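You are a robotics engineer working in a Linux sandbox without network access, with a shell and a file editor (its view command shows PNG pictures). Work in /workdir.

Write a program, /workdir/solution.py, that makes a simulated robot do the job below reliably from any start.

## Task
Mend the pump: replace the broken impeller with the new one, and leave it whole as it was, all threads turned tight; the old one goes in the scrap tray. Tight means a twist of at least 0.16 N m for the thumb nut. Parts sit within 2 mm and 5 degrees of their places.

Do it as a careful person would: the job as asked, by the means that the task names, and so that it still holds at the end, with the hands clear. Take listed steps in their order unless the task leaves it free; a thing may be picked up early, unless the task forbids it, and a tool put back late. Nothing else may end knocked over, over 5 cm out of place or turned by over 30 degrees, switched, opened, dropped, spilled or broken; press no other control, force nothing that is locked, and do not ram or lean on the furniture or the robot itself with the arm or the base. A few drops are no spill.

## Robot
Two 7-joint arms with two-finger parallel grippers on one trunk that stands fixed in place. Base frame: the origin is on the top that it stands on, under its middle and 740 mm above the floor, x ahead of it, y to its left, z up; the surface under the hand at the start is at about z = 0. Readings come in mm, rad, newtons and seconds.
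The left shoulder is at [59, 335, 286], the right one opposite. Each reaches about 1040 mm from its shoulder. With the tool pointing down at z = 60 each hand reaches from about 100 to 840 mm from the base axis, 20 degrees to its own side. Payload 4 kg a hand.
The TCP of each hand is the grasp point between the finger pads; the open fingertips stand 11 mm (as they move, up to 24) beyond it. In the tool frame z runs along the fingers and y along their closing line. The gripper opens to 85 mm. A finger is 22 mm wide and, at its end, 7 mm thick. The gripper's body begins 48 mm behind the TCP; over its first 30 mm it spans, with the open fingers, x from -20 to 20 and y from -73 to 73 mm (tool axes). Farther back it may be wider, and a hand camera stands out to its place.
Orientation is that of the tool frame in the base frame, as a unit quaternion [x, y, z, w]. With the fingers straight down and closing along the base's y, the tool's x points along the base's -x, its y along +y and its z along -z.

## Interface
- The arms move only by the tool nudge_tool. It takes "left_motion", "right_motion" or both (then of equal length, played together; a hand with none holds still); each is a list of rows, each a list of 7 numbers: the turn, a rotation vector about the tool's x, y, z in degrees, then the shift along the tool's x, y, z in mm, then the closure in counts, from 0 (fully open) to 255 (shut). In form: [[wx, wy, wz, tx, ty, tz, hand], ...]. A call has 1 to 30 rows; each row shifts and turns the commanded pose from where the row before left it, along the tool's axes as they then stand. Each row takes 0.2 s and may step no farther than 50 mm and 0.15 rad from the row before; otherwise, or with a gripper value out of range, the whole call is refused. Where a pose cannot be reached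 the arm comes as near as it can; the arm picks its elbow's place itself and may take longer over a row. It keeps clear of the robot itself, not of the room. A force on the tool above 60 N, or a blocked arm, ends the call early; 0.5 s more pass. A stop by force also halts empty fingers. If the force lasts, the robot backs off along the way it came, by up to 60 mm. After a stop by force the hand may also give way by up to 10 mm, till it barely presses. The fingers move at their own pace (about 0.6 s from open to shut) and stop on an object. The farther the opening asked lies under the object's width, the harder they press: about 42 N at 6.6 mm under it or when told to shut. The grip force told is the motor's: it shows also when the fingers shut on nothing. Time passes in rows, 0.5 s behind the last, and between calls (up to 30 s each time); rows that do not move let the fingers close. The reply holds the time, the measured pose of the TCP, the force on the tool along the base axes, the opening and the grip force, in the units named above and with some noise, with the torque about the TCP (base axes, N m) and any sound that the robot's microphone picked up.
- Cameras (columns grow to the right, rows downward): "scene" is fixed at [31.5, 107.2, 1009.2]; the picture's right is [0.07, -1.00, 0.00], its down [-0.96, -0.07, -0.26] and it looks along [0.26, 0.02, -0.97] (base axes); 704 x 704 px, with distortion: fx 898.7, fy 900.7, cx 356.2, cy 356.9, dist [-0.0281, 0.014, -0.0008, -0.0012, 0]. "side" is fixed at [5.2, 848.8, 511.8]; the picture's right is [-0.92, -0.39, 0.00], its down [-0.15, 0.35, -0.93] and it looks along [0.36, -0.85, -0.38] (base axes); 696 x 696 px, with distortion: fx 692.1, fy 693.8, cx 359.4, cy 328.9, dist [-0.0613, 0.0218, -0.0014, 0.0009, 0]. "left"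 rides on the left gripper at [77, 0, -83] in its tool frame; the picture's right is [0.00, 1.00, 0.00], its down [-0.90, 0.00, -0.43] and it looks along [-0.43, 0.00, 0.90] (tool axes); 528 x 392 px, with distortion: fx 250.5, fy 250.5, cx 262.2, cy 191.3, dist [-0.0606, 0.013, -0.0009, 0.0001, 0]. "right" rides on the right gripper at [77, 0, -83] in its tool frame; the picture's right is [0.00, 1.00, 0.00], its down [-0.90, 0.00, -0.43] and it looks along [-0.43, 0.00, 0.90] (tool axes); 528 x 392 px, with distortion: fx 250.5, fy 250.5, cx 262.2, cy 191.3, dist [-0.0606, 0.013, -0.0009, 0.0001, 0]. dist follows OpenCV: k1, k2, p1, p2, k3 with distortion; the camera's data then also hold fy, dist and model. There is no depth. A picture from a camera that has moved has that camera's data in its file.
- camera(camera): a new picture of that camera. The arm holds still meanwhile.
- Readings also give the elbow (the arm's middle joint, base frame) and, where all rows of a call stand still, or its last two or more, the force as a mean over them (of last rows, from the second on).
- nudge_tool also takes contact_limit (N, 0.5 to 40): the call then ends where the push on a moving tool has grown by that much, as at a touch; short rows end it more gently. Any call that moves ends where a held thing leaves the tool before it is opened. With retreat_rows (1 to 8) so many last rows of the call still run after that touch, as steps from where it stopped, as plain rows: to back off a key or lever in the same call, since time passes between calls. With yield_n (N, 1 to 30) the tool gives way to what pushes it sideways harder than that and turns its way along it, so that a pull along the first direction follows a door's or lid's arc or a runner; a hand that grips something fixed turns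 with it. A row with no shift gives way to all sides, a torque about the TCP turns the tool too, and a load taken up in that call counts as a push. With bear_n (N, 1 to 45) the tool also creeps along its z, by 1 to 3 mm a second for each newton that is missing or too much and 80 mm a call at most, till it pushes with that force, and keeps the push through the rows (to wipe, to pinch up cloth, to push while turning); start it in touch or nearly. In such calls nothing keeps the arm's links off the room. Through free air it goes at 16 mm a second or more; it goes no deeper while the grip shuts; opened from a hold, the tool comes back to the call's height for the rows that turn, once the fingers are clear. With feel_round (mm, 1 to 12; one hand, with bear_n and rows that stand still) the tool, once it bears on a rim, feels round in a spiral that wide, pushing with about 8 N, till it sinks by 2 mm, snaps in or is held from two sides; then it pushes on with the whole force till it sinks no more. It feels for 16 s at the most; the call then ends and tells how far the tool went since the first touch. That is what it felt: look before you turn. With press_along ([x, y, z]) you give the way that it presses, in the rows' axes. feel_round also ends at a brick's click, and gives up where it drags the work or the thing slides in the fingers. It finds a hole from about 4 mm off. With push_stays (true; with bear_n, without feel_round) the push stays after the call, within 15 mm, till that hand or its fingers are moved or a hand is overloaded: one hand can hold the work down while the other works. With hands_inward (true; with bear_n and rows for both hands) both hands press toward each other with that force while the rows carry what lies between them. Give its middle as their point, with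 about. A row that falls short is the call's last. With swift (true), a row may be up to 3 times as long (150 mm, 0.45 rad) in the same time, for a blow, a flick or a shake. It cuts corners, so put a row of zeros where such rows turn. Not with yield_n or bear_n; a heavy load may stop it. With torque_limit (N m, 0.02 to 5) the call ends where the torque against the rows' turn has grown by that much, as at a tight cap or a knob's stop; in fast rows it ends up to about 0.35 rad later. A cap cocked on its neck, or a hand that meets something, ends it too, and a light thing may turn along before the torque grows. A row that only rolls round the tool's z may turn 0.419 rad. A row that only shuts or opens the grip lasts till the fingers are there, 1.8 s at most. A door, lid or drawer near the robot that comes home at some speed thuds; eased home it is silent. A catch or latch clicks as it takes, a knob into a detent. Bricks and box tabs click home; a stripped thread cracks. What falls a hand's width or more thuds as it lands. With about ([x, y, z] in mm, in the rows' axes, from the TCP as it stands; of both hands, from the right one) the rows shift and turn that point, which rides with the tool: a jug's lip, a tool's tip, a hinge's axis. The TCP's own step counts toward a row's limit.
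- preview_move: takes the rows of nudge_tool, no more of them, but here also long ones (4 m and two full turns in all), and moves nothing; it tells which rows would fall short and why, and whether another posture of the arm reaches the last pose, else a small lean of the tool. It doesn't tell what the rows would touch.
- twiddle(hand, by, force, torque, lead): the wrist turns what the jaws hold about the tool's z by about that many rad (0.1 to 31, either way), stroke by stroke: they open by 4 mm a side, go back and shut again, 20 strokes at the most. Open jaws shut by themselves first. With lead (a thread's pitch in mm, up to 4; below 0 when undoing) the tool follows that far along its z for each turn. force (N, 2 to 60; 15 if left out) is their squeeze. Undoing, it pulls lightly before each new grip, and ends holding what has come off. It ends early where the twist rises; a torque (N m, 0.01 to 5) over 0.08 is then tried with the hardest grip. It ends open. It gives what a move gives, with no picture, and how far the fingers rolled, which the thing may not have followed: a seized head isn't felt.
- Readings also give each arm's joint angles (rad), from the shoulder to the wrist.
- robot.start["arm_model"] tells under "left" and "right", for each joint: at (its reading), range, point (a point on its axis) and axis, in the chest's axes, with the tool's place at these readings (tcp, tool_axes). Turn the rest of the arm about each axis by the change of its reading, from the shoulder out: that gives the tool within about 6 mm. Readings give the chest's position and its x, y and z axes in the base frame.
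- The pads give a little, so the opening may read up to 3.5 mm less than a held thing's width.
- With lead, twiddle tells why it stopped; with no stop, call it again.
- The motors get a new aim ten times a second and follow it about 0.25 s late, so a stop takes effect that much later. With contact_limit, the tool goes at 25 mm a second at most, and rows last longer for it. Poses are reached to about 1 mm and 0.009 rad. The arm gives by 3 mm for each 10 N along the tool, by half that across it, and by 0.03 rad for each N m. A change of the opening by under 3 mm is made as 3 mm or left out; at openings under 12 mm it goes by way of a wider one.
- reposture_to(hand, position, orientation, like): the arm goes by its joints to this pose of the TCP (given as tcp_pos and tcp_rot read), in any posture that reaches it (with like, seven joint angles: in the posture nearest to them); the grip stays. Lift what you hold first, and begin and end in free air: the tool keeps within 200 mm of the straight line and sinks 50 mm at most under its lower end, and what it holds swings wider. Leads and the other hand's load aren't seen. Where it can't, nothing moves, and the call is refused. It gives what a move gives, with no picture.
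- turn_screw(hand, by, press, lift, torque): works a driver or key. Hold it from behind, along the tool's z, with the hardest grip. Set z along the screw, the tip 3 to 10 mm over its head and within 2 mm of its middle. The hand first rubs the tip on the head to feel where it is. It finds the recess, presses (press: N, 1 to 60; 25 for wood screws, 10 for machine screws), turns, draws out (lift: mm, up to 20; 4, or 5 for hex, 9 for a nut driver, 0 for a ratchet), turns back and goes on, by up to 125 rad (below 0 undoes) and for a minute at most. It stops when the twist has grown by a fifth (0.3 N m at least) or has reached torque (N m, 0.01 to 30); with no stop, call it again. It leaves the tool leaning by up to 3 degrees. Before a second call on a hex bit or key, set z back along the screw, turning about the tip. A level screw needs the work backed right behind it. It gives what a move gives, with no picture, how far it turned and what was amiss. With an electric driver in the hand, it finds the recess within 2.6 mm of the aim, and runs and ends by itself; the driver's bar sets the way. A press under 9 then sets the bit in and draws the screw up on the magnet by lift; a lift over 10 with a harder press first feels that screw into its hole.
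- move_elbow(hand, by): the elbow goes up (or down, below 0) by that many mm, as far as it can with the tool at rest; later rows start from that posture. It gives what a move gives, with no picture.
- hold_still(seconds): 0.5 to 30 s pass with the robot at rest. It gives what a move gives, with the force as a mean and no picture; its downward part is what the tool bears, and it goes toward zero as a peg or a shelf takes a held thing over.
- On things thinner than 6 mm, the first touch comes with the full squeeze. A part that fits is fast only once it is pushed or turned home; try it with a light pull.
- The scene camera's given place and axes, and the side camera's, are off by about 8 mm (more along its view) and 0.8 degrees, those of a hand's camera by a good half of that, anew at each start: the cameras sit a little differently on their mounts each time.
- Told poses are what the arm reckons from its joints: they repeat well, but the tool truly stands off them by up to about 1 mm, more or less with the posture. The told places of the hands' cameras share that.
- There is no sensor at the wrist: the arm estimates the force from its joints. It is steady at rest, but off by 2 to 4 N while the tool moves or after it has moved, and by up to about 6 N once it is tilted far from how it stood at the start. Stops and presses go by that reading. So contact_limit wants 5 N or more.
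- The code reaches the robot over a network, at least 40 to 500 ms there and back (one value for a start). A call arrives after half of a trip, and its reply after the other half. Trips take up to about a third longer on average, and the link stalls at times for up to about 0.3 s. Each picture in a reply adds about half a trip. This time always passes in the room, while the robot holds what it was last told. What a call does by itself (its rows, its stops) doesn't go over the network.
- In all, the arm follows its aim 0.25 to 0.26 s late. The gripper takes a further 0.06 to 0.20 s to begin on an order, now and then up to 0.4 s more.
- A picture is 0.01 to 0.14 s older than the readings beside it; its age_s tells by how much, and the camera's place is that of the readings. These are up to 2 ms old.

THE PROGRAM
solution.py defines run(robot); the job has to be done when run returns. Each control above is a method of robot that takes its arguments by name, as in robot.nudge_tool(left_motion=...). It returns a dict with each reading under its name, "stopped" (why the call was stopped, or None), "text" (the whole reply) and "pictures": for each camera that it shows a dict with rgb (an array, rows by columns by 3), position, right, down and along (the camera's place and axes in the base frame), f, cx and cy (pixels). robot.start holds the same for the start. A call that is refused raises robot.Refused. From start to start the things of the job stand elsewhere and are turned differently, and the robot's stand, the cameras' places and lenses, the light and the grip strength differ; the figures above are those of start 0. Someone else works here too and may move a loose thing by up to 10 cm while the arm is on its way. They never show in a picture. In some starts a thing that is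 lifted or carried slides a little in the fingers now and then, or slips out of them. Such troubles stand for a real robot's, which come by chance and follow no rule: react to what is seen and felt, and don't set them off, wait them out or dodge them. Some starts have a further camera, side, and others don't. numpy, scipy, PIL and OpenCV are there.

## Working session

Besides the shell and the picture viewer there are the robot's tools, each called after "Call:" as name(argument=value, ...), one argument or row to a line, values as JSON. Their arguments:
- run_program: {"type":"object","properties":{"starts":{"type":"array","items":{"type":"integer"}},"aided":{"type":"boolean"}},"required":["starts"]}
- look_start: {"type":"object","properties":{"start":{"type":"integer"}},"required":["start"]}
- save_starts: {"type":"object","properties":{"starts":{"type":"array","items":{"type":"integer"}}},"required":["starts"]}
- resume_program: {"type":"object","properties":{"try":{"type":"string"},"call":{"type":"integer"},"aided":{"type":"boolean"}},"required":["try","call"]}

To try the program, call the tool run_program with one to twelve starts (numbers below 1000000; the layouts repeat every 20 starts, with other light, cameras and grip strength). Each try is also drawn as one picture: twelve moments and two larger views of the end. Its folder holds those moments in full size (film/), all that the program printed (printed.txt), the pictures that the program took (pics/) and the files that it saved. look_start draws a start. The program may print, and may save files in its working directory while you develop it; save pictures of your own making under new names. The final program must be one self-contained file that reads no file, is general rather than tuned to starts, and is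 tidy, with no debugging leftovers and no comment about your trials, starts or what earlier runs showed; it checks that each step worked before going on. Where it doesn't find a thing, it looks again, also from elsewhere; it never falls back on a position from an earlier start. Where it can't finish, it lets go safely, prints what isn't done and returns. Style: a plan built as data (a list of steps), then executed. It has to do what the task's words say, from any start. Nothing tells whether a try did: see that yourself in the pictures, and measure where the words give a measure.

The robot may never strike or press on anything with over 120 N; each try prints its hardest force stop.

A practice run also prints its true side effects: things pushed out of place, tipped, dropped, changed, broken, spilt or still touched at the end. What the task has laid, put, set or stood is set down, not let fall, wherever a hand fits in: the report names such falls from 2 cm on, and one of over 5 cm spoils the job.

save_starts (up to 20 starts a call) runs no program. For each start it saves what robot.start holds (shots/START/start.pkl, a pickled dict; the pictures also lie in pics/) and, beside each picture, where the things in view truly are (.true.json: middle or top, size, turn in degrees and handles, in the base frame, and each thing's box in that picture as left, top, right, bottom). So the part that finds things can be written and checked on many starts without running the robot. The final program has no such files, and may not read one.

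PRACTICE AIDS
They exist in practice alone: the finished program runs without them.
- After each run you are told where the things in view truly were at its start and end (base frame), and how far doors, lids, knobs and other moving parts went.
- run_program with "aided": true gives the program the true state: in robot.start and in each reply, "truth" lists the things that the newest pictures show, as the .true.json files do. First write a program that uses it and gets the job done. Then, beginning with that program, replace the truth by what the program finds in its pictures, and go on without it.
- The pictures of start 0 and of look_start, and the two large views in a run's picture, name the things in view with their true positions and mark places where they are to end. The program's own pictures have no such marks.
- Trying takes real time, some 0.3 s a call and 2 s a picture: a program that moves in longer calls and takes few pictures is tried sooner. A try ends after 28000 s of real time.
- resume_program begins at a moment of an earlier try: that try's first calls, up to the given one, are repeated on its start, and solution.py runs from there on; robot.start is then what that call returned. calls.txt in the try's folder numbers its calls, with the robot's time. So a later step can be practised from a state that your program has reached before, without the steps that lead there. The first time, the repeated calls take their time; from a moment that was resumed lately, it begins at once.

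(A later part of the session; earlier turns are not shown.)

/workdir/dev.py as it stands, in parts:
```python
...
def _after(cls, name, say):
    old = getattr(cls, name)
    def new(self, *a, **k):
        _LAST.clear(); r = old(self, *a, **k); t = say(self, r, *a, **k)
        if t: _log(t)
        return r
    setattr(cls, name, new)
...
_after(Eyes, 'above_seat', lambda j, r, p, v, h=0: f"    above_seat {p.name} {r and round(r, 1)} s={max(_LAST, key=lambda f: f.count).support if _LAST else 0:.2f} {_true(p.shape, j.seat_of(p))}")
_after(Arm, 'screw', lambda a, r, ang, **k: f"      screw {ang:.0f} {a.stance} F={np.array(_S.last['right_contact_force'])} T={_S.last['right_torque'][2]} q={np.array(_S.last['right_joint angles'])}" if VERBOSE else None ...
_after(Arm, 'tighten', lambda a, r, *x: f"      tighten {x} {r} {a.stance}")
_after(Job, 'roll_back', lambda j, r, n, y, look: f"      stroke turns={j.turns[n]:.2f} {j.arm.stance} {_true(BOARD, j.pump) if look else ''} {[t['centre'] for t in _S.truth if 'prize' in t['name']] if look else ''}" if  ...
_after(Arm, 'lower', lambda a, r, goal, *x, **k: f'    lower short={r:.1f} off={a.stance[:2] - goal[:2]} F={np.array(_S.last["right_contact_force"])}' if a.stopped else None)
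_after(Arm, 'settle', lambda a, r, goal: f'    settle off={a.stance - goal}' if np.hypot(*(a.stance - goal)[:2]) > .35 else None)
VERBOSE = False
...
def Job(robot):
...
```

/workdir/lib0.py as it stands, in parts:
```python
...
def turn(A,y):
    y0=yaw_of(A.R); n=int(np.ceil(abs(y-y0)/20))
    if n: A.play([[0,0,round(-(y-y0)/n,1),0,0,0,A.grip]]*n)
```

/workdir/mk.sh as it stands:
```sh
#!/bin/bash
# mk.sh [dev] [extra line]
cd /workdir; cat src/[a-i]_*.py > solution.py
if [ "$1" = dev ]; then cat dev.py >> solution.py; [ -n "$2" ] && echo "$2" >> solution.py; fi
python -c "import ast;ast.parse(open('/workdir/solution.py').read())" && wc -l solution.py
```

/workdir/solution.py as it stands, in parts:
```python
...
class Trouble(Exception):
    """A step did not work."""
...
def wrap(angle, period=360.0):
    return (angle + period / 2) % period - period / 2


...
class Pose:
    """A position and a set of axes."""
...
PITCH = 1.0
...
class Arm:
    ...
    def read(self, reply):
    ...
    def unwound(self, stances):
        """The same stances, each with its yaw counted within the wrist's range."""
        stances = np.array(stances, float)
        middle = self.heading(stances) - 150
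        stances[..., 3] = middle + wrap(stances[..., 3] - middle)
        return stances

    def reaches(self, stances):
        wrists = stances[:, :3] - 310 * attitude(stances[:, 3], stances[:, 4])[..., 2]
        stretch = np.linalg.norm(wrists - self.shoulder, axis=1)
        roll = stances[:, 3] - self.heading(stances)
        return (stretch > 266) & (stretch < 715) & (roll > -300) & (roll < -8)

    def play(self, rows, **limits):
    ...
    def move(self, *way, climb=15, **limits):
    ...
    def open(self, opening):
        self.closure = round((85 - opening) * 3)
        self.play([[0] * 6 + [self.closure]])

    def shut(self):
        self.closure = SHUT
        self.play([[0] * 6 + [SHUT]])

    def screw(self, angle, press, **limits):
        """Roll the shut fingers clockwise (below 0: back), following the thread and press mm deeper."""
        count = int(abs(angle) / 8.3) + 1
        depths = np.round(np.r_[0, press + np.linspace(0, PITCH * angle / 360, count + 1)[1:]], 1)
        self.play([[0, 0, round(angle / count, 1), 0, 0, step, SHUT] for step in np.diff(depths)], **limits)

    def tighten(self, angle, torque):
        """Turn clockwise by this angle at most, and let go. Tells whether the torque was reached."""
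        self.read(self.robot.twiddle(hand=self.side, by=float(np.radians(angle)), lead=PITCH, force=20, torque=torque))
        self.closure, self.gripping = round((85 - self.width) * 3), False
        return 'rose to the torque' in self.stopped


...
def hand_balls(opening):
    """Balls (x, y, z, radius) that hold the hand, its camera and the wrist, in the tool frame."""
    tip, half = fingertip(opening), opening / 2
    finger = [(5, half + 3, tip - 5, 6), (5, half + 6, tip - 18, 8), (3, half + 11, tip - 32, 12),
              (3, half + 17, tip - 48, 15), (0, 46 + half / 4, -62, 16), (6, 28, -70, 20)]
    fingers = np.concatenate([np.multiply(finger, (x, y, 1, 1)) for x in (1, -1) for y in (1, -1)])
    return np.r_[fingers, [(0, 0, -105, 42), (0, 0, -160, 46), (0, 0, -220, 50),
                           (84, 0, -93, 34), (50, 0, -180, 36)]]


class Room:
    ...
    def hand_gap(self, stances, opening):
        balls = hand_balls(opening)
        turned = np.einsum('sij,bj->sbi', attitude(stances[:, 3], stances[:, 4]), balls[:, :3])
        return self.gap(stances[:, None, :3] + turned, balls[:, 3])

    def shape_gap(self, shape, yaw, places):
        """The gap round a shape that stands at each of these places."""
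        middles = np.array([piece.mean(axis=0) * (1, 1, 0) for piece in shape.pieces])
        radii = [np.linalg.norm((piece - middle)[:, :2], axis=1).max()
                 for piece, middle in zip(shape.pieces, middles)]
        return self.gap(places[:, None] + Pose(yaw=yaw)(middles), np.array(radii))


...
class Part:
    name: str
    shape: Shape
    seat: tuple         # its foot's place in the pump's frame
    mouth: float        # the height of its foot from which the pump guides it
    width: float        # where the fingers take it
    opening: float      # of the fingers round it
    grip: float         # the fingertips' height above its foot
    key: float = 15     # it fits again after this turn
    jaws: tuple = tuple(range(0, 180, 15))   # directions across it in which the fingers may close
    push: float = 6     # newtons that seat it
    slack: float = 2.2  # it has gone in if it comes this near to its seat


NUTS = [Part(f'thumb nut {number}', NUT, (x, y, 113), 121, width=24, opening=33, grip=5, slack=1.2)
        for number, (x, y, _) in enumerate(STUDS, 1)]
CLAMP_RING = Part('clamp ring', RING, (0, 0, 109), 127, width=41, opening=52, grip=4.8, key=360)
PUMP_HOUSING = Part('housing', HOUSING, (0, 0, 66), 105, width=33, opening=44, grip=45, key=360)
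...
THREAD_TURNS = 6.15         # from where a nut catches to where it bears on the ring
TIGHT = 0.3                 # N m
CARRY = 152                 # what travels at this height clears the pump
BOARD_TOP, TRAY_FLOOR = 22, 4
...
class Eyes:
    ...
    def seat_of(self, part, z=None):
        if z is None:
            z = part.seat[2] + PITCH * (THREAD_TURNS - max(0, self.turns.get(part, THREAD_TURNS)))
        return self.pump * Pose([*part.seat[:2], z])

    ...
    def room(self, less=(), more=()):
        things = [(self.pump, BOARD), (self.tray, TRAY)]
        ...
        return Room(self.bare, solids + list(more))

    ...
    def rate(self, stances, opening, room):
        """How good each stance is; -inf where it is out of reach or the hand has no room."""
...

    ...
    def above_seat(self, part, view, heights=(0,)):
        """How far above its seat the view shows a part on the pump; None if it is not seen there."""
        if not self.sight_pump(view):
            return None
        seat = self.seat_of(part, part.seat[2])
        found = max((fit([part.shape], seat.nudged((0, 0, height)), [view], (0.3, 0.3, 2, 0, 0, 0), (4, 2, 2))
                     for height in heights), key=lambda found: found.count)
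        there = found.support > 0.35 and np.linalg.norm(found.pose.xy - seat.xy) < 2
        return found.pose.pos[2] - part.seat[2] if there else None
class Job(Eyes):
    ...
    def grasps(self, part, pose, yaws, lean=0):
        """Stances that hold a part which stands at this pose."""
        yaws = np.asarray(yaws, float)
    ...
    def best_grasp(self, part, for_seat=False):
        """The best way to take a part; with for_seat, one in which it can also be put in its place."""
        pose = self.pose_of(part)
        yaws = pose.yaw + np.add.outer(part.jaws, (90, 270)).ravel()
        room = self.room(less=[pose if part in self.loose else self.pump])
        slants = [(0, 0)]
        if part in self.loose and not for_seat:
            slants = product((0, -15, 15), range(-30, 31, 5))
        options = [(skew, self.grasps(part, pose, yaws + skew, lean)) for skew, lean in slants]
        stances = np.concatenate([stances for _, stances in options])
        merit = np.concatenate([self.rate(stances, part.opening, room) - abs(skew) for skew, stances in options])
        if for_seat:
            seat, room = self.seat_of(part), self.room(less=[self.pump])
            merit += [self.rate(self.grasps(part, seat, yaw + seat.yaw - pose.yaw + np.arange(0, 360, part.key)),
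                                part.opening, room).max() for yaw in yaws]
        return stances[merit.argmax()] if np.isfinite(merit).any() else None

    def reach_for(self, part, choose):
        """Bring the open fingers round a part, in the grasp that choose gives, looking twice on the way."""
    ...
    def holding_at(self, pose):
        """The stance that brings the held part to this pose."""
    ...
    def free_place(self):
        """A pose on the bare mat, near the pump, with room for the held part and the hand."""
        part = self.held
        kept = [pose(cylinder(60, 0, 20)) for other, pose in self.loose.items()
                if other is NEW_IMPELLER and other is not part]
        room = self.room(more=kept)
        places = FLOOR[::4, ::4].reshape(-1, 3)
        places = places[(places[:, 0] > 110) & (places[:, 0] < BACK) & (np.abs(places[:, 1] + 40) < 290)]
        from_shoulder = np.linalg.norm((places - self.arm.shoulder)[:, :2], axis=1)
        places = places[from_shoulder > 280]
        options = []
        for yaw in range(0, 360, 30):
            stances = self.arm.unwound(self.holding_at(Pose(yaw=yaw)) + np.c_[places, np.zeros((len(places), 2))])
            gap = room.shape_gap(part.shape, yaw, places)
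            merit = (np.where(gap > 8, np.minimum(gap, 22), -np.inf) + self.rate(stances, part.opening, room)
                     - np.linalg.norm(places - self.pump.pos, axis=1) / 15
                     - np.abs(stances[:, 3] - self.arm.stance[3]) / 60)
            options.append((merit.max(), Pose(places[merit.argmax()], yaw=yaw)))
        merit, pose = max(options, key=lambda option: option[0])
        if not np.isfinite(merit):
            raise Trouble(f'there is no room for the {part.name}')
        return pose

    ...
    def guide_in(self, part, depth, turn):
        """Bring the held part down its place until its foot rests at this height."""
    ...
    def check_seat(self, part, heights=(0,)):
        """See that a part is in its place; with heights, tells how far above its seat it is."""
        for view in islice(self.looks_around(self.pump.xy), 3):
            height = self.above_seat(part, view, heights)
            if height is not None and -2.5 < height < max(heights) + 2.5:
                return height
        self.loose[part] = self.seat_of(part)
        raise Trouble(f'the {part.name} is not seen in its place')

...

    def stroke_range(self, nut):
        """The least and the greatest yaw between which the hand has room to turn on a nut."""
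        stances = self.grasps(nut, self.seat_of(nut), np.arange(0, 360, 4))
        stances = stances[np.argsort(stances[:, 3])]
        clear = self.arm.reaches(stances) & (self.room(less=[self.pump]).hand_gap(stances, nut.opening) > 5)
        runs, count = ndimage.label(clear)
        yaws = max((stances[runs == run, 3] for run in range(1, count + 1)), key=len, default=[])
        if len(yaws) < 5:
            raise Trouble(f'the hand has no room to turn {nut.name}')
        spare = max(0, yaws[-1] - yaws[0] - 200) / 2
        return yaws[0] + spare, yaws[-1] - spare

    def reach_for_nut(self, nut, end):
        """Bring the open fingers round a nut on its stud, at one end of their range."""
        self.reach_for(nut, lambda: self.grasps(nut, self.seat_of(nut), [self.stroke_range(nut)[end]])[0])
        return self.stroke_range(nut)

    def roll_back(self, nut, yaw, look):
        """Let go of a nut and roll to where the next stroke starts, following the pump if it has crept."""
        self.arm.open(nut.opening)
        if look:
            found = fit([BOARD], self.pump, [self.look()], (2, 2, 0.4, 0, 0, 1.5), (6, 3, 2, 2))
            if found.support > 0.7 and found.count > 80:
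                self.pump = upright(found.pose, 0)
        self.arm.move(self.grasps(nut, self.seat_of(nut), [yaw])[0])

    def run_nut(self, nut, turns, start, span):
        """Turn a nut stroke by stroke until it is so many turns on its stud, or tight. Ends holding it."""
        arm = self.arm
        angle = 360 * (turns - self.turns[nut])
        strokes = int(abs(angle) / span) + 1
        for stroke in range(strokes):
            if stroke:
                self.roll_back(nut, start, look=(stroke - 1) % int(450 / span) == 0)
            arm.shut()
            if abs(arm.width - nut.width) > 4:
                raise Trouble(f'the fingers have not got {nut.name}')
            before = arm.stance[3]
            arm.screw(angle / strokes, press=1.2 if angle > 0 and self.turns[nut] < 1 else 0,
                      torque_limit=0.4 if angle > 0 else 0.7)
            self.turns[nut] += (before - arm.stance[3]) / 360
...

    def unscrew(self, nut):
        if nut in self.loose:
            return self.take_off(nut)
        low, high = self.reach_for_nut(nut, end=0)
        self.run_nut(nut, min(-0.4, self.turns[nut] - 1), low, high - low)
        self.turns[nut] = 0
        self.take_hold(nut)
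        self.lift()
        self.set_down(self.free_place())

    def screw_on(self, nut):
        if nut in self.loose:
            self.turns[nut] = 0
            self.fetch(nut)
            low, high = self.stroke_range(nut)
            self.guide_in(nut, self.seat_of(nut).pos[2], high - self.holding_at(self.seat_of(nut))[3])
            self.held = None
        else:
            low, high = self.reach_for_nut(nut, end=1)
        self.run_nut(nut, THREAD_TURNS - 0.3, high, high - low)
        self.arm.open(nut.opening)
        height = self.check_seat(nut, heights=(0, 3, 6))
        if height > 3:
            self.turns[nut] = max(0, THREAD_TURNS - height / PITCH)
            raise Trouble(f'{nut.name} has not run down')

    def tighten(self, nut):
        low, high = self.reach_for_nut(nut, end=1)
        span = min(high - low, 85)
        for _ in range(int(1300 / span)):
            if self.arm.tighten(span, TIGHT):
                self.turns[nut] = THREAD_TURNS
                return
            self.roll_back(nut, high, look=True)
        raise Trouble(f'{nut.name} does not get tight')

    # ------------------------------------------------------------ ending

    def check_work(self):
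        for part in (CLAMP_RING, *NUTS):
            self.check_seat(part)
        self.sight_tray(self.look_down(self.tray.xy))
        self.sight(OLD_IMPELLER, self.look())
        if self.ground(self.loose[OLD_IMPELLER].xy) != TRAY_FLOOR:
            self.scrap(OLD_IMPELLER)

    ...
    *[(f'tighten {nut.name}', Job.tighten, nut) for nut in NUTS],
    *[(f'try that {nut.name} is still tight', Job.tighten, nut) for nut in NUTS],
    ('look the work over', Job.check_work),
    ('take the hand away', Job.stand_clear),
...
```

```bash
cd /workdir; cat > ed.py <<'E'
def sub(path, old, new, count=1):
    s=open(path).read(); assert old in s, (path, old[:60]); open(path,'w').write(s.replace(old,new,count))
def cut(path, start, end, new):
    s=open(path).read(); a=s.index(start); b=s.index(end,a) if end else len(s); open(path,'w').write(s[:a]+new+s[b:])
A,B,C,D,E,F,G,H,I=['src/'+n+'.py' for n in 'a_head b_shapes c_view d_fit e_arm f_room g_job h_hands i_plan'.split()]
E
python - <<'E'
from ed import *
cut(E,"    def screw(self","    def tighten(self",'''    def roll(self, angle, lead=0.0, press=0.0, **limits):
        """Roll clockwise (below 0: back), going press mm deeper at once and lead mm with each turn."""
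        count = int(abs(angle) / 8.3) + 1
        depths = np.round(np.r_[0, press + np.linspace(0, lead * angle / 360, count + 1)[1:]], 1)
        self.play([[0, 0, round(angle / count, 1), 0, 0, step, self.closure] for step in np.diff(depths)], **limits)

''')
sub(E,'''    def tighten(self, angle, torque):
        """Turn clockwise by this angle at most, and let go. Tells whether the torque was reached."""
        self.read(self.robot.twiddle(hand=self.side, by=float(np.radians(angle)), lead=PITCH, force=20, torque=torque))''',
'''    def twiddle(self, angle, torque):
        """Turn clockwise by this angle at most, and let go. Tells whether the torque was reached."""
        self.read(self.robot.twiddle(hand=self.side, by=float(np.radians(angle)), lead=PITCH, force=25, torque=torque))''')
sub(F,"(0, 46 + half / 4, -62, 16), (6, 28, -70, 20)]","(9, 55 + half / 4, -62, 10), (9, 58, -95, 11), (6, 28, -70, 20)]")
sub(G,"TIGHT = 0.3                 # N m\n","SNUG, FIRM = 0.25, 0.45     # N m, as the wrist reads them\n")
cut(H,"    def stroke_range(self","    def unscrew(self",'''    def stroke_range(self, nut):
        """The least and the greatest yaw between which the hand has room to turn on a nut."""
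        stances = self.grasps(nut, self.seat_of(nut), np.arange(0, 360, 3))
        stances = stances[np.argsort(stances[:, 3])]
        gaps = self.room(less=[self.pump]).hand_gap(stances, nut.opening)
        for margin in (5, 1, -3):
            runs, count = ndimage.label(self.arm.reaches(stances) & (gaps > margin))
            yaws = max((stances[runs == run, 3] for run in range(1, count + 1)), key=len, default=[])
            if len(yaws) > 10:
                spare = max(0, yaws[-1] - yaws[0] - 200) / 2
                return yaws[0] + spare, yaws[-1] - spare
        raise Trouble(f'the hand has no room to turn {nut.name}')

    def nut_grasp(self, nut, end):
        """The stance round a nut on its stud, at one end of the hand's range."""
        return self.grasps(nut, self.seat_of(nut), [self.stroke_range(nut)[end]])[0]

    def reach_for_nut(self, nut, end):
        self.reach_for(nut, lambda: self.nut_grasp(nut, end))

    def run_nut(self, nut, turns):
        """Turn a nut on by so many turns (below 0: off), or till it is firm. Ends holding it."""
        arm = self.arm
        low, high = self.stroke_range(nut)
        strokes = int(abs(360 * turns) / (high - low)) + 1
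        angle = 360 * turns / strokes
        for stroke in range(1, strokes + 1):
            arm.shut()
            if abs(arm.width - nut.width) > 4:
                raise Trouble(f'the fingers have not got {nut.name}')
            before = arm.stance[3]
            press = 1.2 if turns > 0 and self.turns[nut] < 1 else 0
            arm.roll(angle, PITCH, press, torque_limit=FIRM if turns > 0 else 2 * FIRM)
            self.turns[nut] += (before - arm.stance[3]) / 360
            if arm.stopped and turns < 0:
                raise Trouble(f'{nut.name} does not turn')
            if arm.stopped or stroke == strokes:
                return
            arm.open(nut.opening)
            arm.roll(-angle, press=-press)

''')
sub(H,'''        low, high = self.reach_for_nut(nut, end=0)
        self.run_nut(nut, min(-0.4, self.turns[nut] - 1), low, high - low)
''','''        self.reach_for_nut(nut, end=0)
        self.run_nut(nut, -max(self.turns[nut] + 0.4, 1))
''')
sub(H,'''            low, high = self.stroke_range(nut)
            self.guide_in(nut, self.seat_of(nut).pos[2], high - self.holding_at(self.seat_of(nut))[3])
            self.held = None
        else:
            low, high = self.reach_for_nut(nut, end=1)
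        self.run_nut(nut, THREAD_TURNS - 0.3, high, high - low)
''','''            turn = self.stroke_range(nut)[1] - self.holding_at(self.seat_of(nut))[3]
            self.guide_in(nut, self.seat_of(nut).pos[2], turn)
            self.held = None
        else:
            self.reach_for_nut(nut, end=1)
        self.run_nut(nut, max(THREAD_TURNS - 0.25 - self.turns[nut], 0.1))
''')
cut(H,"    def tighten(self","    # ------------------------------------------------------------ ending",'''    def tighten(self, nut):
        """Turn a nut till the wrist feels it snug, then on with the hardest grip till it is firm."""
        self.reach_for_nut(nut, end=1)
        low, high = self.stroke_range(nut)
        span = min(high - low, 85)
        for _ in range(int(1300 / span)):
            snug = self.arm.twiddle(span, SNUG)
            self.arm.move(self.nut_grasp(nut, end=1))
            if snug:
                self.run_nut(nut, 0.3)
                self.turns[nut] = THREAD_TURNS
                return self.arm.open(nut.opening)
        raise Trouble(f'{nut.name} does not get tight')

''')
sub(H,"for part in (CLAMP_RING, *NUTS):\n            self.check_seat(part)","for nut in NUTS:\n            self.check_seat(nut)")
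sub(I,"    *[(f'try that {nut.name} is still tight', Job.tighten, nut) for nut in NUTS],\n","")
sub(H,'''            stances = self.arm.unwound(self.holding_at(Pose(yaw=yaw)) + np.c_[places, np.zeros((len(places), 2))])
            gap = room.shape_gap(part.shape, yaw, places)
            merit = (np.where(gap > 8, np.minimum(gap, 22), -np.inf) + self.rate(stances, part.opening, room)
                     - np.linalg.norm(places - self.pump.pos, axis=1) / 15
                     - np.abs(stances[:, 3] - self.arm.stance[3]) / 60)
''','''            now = self.holding_at(Pose(yaw=yaw))
            later = min(self.grasps(part, Pose(yaw=yaw), part.hand_yaws + yaw),
                        key=lambda grasp: abs(wrap(grasp[3] - now[3])))
            now, later = (self.arm.unwound(grasp + np.pad(places, ((0, 0), (0, 2)))) for grasp in (now, later))
            gap = room.shape_gap(part.shape, yaw, places)
            merit = (np.where(gap > 8, np.minimum(gap, 22), -np.inf)
                     + (self.rate(now, part.opening, room) + self.rate(later, part.opening, room)) / 2
                     - np.linalg.norm(places - self.pump.pos, axis=1) / 15
                     - np.abs(now[:, 3] - self.arm.stance[3]) / 60)
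''')
sub(H,"        yaws = pose.yaw + np.add.outer(part.jaws, (90, 270)).ravel()\n","        yaws = pose.yaw + part.hand_yaws\n")
sub(G,'''    slack: float = 2.2  # it has gone in if it comes this near to its seat
''','''    slack: float = 2.2  # it has gone in if it comes this near to its seat

    @property
    def hand_yaws(self):
        return np.add.outer(self.jaws, (90, 270)).ravel()
''')
sub(G,"found.support > 0.35 and np.linalg","found.support > 0.3 and np.linalg")
sub(H,"-2.5 < height < max(heights) + 2.5","-3.5 < height < max(heights) + 3")
d='dev.py'
cut(d,"_after(Arm, 'screw'","_after(Arm, 'lower'","""_after(Arm, 'roll', lambda a, r, ang, *x, **k: f"      roll {ang:.0f} {a.stance} F={np.array(_S.last['right_contact_force'])} T={_S.last['right_torque'][2]} q={np.array(_S.last['right_joint angles'])}" if VERBOSE and k.get('torque_limit') else None)
def _nuts():
    p = [t for t in _S.truth if 'motor' in t['name']]
    if not p: return ''
    p = p[0]; return f"pump {p['centre'][:2]} {p['yaw']} nuts " + str(sorted((int((np.degrees(np.arctan2(t['centre'][1] - p['centre'][1], t['centre'][0] - p['centre'][0])) - p['yaw']) % 360 // 120) + 1, (t['yaw'] - p['yaw']) % 360) for t in _S.truth if 'thumb' in t['name'] and t['centre'][2] > 100))
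_after(Job, 'reach_for_nut', lambda j, r, n, end: f'  RANGE {np.round(j.stroke_range(n))} {_nuts()}')
_after(Job, 'check_seat', lambda j, r, n, **k: f'  SEATED {_nuts()}' if n in NUTS else None)
""")
E
./mk.sh dev "VERBOSE=True"; python -c "
import solution"; python -m pyflakes solution.py 2>/dev/null | head; sed -n '1,200p' t6.py | head -50
```

```text
1395 solution.py
from vis import *
import time,sys
class Fake:
    def __init__(s,st): s.start=pickle.load(open(f'shots/{st}/start.pkl','rb'))
ims=[]
for st in S16:
    t0=time.time(); L=load('016',st); j=Job(Fake(st)); V=[e for e in L if e['tag']=='survey']; C=[e for e in L if e['tag']=='calib']
    q=V+C
    def travel(goal):
        j.e=q.pop(0); j.arm.tool=Pose(j.e['pos'],j.e['axes']); j.arm.width=j.e['width']
    j.travel=travel
    class R: 
        def camera(s,camera): return dict(pictures=dict(right=j.e['pic']))
    j.robot=R()
    try: j.survey()
    except Exception as e: print(st,'FAIL',repr(e)); continue
    T=lambda n:[t for e in V+C for t in truth(e,n)][-1]
    print(st,round(time.time()-t0,1),'pump',j.pump.xy-T('pump motor')['centre'][:2],round(wrap(j.pump.yaw-T('pump motor')['yaw']),1),'tray',j.tray.xy-T('scrap tray')['centre'][:2],'imp',j.loose[NEW_IMPELLER].xy-T('new impeller')['centre'][:2],round(wrap(j.loose[NEW_IMPELLER].yaw-T('new impeller')['yaw'],60)),j.lens.errors)
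    im=np.where(j.bare[...,None],(90,120,90),(30,30,30)).astype(np.uint8)
    out=[]
    try:
        print('    ranges',[np.round(j.stroke_range(n)) for n in NUTS],'imp',j.best_grasp(NEW_IMPELLER),j.best_grasp(NEW_IMPELLER,True))
        for p in NUTS+STACK:
            g=j.best_grasp(p); j.arm.tool=tool_of(g); j.arm.stance=g; j.hold=j.arm.tool.inverse()*j.pose_of(p); j.held=p
            j.loose[p]=j.free_place(); j.held=None
        print('    refit',[j.best_grasp(p,True) is not None for p in [NEW_IMPELLER]+STACK+NUTS],j.best_grasp(NEW_IMPELLER) is not None, j.best_grasp(OLD_IMPELLER))
    except Trouble as e: print('   ',e)
    for sh,P,c in [(BOARD,j.pump,(60,130,200)),(TRAY,j.tray,(0,220,220))]+[(p.shape,P,(255,120,0) if p is NEW_IMPELLER else (255,255,255)) for p,P in j.loose.items()]:
        for s in sh.solids(P): im[footprint(s)]=c
    for s in ROBOT: im[footprint(s)]=(0,0,160)
    ims.append(np.ascontiguousarray(im[::-1,::-1]))
mont(ims,4,'v/a.png',1.3,S16)
```

```bash
cd /workdir; python t6.py 2>&1 | cut -c1-200
```

```text
1 4.1 pump [-0.69 -0.38] -0.1 tray [-0.15 -0.66] imp [-0.49 -0.5 ] 0 [-1.02  3.76  3.72 -0.65  0.21 -0.45  0.24]
    ranges [array([-138.,   30.]), array([-202.,   -2.]), array([-204.,   -4.])] imp [ 122.51  -39.5    24.13 -169.5     0.  ] [ 122.51  -39.5    24.13 -169.5     0.  ]
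    refit [True, True, True, True, True, True, True, True] True [320.31 -49.38  98.63 -68.05   0.  ]
2 3.9 pump [-0.2 -1.1] 0.2 tray [ 1.02 -0.69] imp [ 0.7  -0.87] 1 [ 1.72  5.7   0.27 -0.03  0.19  0.24  0.28]
    ranges [array([-144.,   36.]), array([-199.,    1.]), array([-196.,    4.])] imp [ 136.7   -58.87   24.13 -204.      0.  ] [ 136.7   -58.87   24.13 -204.      0.  ]
    refit [True, True, True, True, True, True, True, True] True [329.8   21.9   98.63 -70.76   0.  ]
3 4.1 pump [0.11 0.05] -0.2 tray [-0.02 -0.44] imp [ 0.26 -0.02] 0 [ 2.07  3.55 -0.2  -0.55 -0.38  0.01  0.06]
    ranges [array([-216.,  -15.]), array([-200.,   -1.]), array([-205.,   -5.])] imp [ 422.46 -210.64   25.01  -12.      5.  ] None
    refit [False, True, True, True, True, True, True, True] True [ 274.11 -106.95   98.63  -54.18    0.  ]
4 3.9 pump [-0.01 -0.16] -0.5 tray [0.18 0.73] imp [ 0.53 -1.48] 0 [ 4.13 -2.21 -2.09 -0.3   0.21 -0.08  0.27]
    ranges [array([-202.,   -2.]), array([-193.,    7.]), array([-184.,   16.])] imp [ 361.53 -227.48   24.13 -109.5     0.  ] [ 361.53 -227.48   24.13 -109.5     0.  ]
    refit [True, True, True, True, True, True, True, True] True [201.99 -82.16  98.63 -91.51   0.  ]
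5 3.9 pump [-0.58 -1.06] -0.4 tray [-0.58 -0.83] imp [-1.19 -1.33] 0 [-1.44 -2.56 15.45  0.25  0.15  0.    0.43]
    ranges [array([-199.,    1.]), array([-193.,    7.]), array([-182.,   18.])] imp [362.81 151.67  24.13 -81.     0.  ] [362.81 151.67  24.13 -81.     0.  ]
    refit [True, True, True, True, True, True, True, True] True [204.42 -53.06  98.63 -95.39   0.  ]
6 3.6 pump [-0.53 -0.1 ] 0.4 tray [ 0.35 -0.3 ] imp [-0.94 -0.75] 0 [-6.81 -0.05 -1.32  0.18  0.02  0.01  0.12]
    ranges [array([-190.,   10.]), array([-184.,   16.]), array([-219.,  -36.])] imp [ 311.06 -222.75   24.13 -141.      0.  ] [ 311.06 -222.75   24.13 -141.      0.  ]
    refit [True, True, True, True, True, True, True, True] True [170.47  -6.1   98.63 -89.57   0.  ]
7 4.0 pump [ 0.58 -0.45] 0.3 tray [0.76 0.13] imp [ 0.51 -0.12] 0 [ 4.46 -5.58  9.34  0.41 -0.58  0.48  0.17]
    ranges [array([-198.,    2.]), array([-184.,   16.]), array([-182.,   18.])] imp [ 266.32 -203.78   25.01 -169.5     5.  ] None
    refit [False, True, True, True, True, True, True, True] True [187.58 -55.45  98.63 -54.73   0.  ]
10 4.3 pump [-0.4  0. ] 0.1 tray [ 0.02 -0.37] imp [-0.62  0.6 ] 0 [ 5.07  2.52 -4.36 -0.25  0.49  0.24  0.25]
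    ranges [array([-211.,  -11.]), array([-198.,    2.]), array([-202.,   -2.])] imp [ 141.52 -146.94   26.26  -91.5    15.  ] None
    refit [False, True, True, True, True, True, True, True] True [281.6  -60.    98.63 -47.89   0.  ]
11 4.1 pump [-0.25 -0.45] -0.2 tray [-0.41 -1.65] imp [ 0.56 -0.63] 0 [ 2.21 -2.03 -0.18 -0.33  0.1   0.65  0.51]
    ranges [array([-30.,   9.]), array([-159.,   24.]), array([-229.,  -29.])] imp [ 119.54 -202.22   26.8  -109.5    25.  ] None
    refit [False, True, True, True, True, True, True, True] True [ 366.75 -189.45   98.63  -60.18    0.  ]
12 4.3 pump [-0.87 -0.15] 0.6 tray [ 1.26 -0.65] imp [-1.03 -0.69] 2 [-4.02  1.98  5.25 -0.04  0.06  0.09  0.52]
    ranges [array([-57.,  24.]), array([-208.,   -8.]), array([-211.,  -11.])] imp [180.97  -3.69  24.13 -82.5    0.  ] [180.97  -3.69  24.13 -82.5    0.  ]
    refit [True, True, True, True, True, True, True, True] True [363.13 -69.15  98.63 -60.44   0.  ]
18 4.7 pump [-0.03 -0.19] 0.0 tray [-0.17  0.35] imp [-0.5  -0.12] 0 [ 2.55  2.13 -3.44 -1.04  0.19  0.64  0.3 ]
    ranges [array([-206.,   -6.]), array([-190.,   10.]), array([-199.,    1.])] imp [ 390.5   119.88   24.13 -115.5     0.  ] [ 390.5   119.88   24.13 -115.5     0.  ]
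    refit [True, True, True, True, True, True, True, True] True [ 226.97 -100.19   98.63  -33.      0.  ]
19 4.7 pump [-0.15 -0.1 ] 0.2 tray [-0.09  0.  ] imp [ 0.61 -0.18] 0 [ 1.34 -0.09 -1.03  0.16  0.03 -0.48  0.32]
    ranges [array([-210.,  -10.]), array([-195.,    5.]), array([-196.,    4.])] imp [388.61 -56.18  24.13 -39.     0.  ] [388.61 -56.18  24.13 -39.     0.  ]
    refit [True, True, True, True, True, True, True, True] True [237.85 -91.1   98.63 -56.82   0.  ]
```

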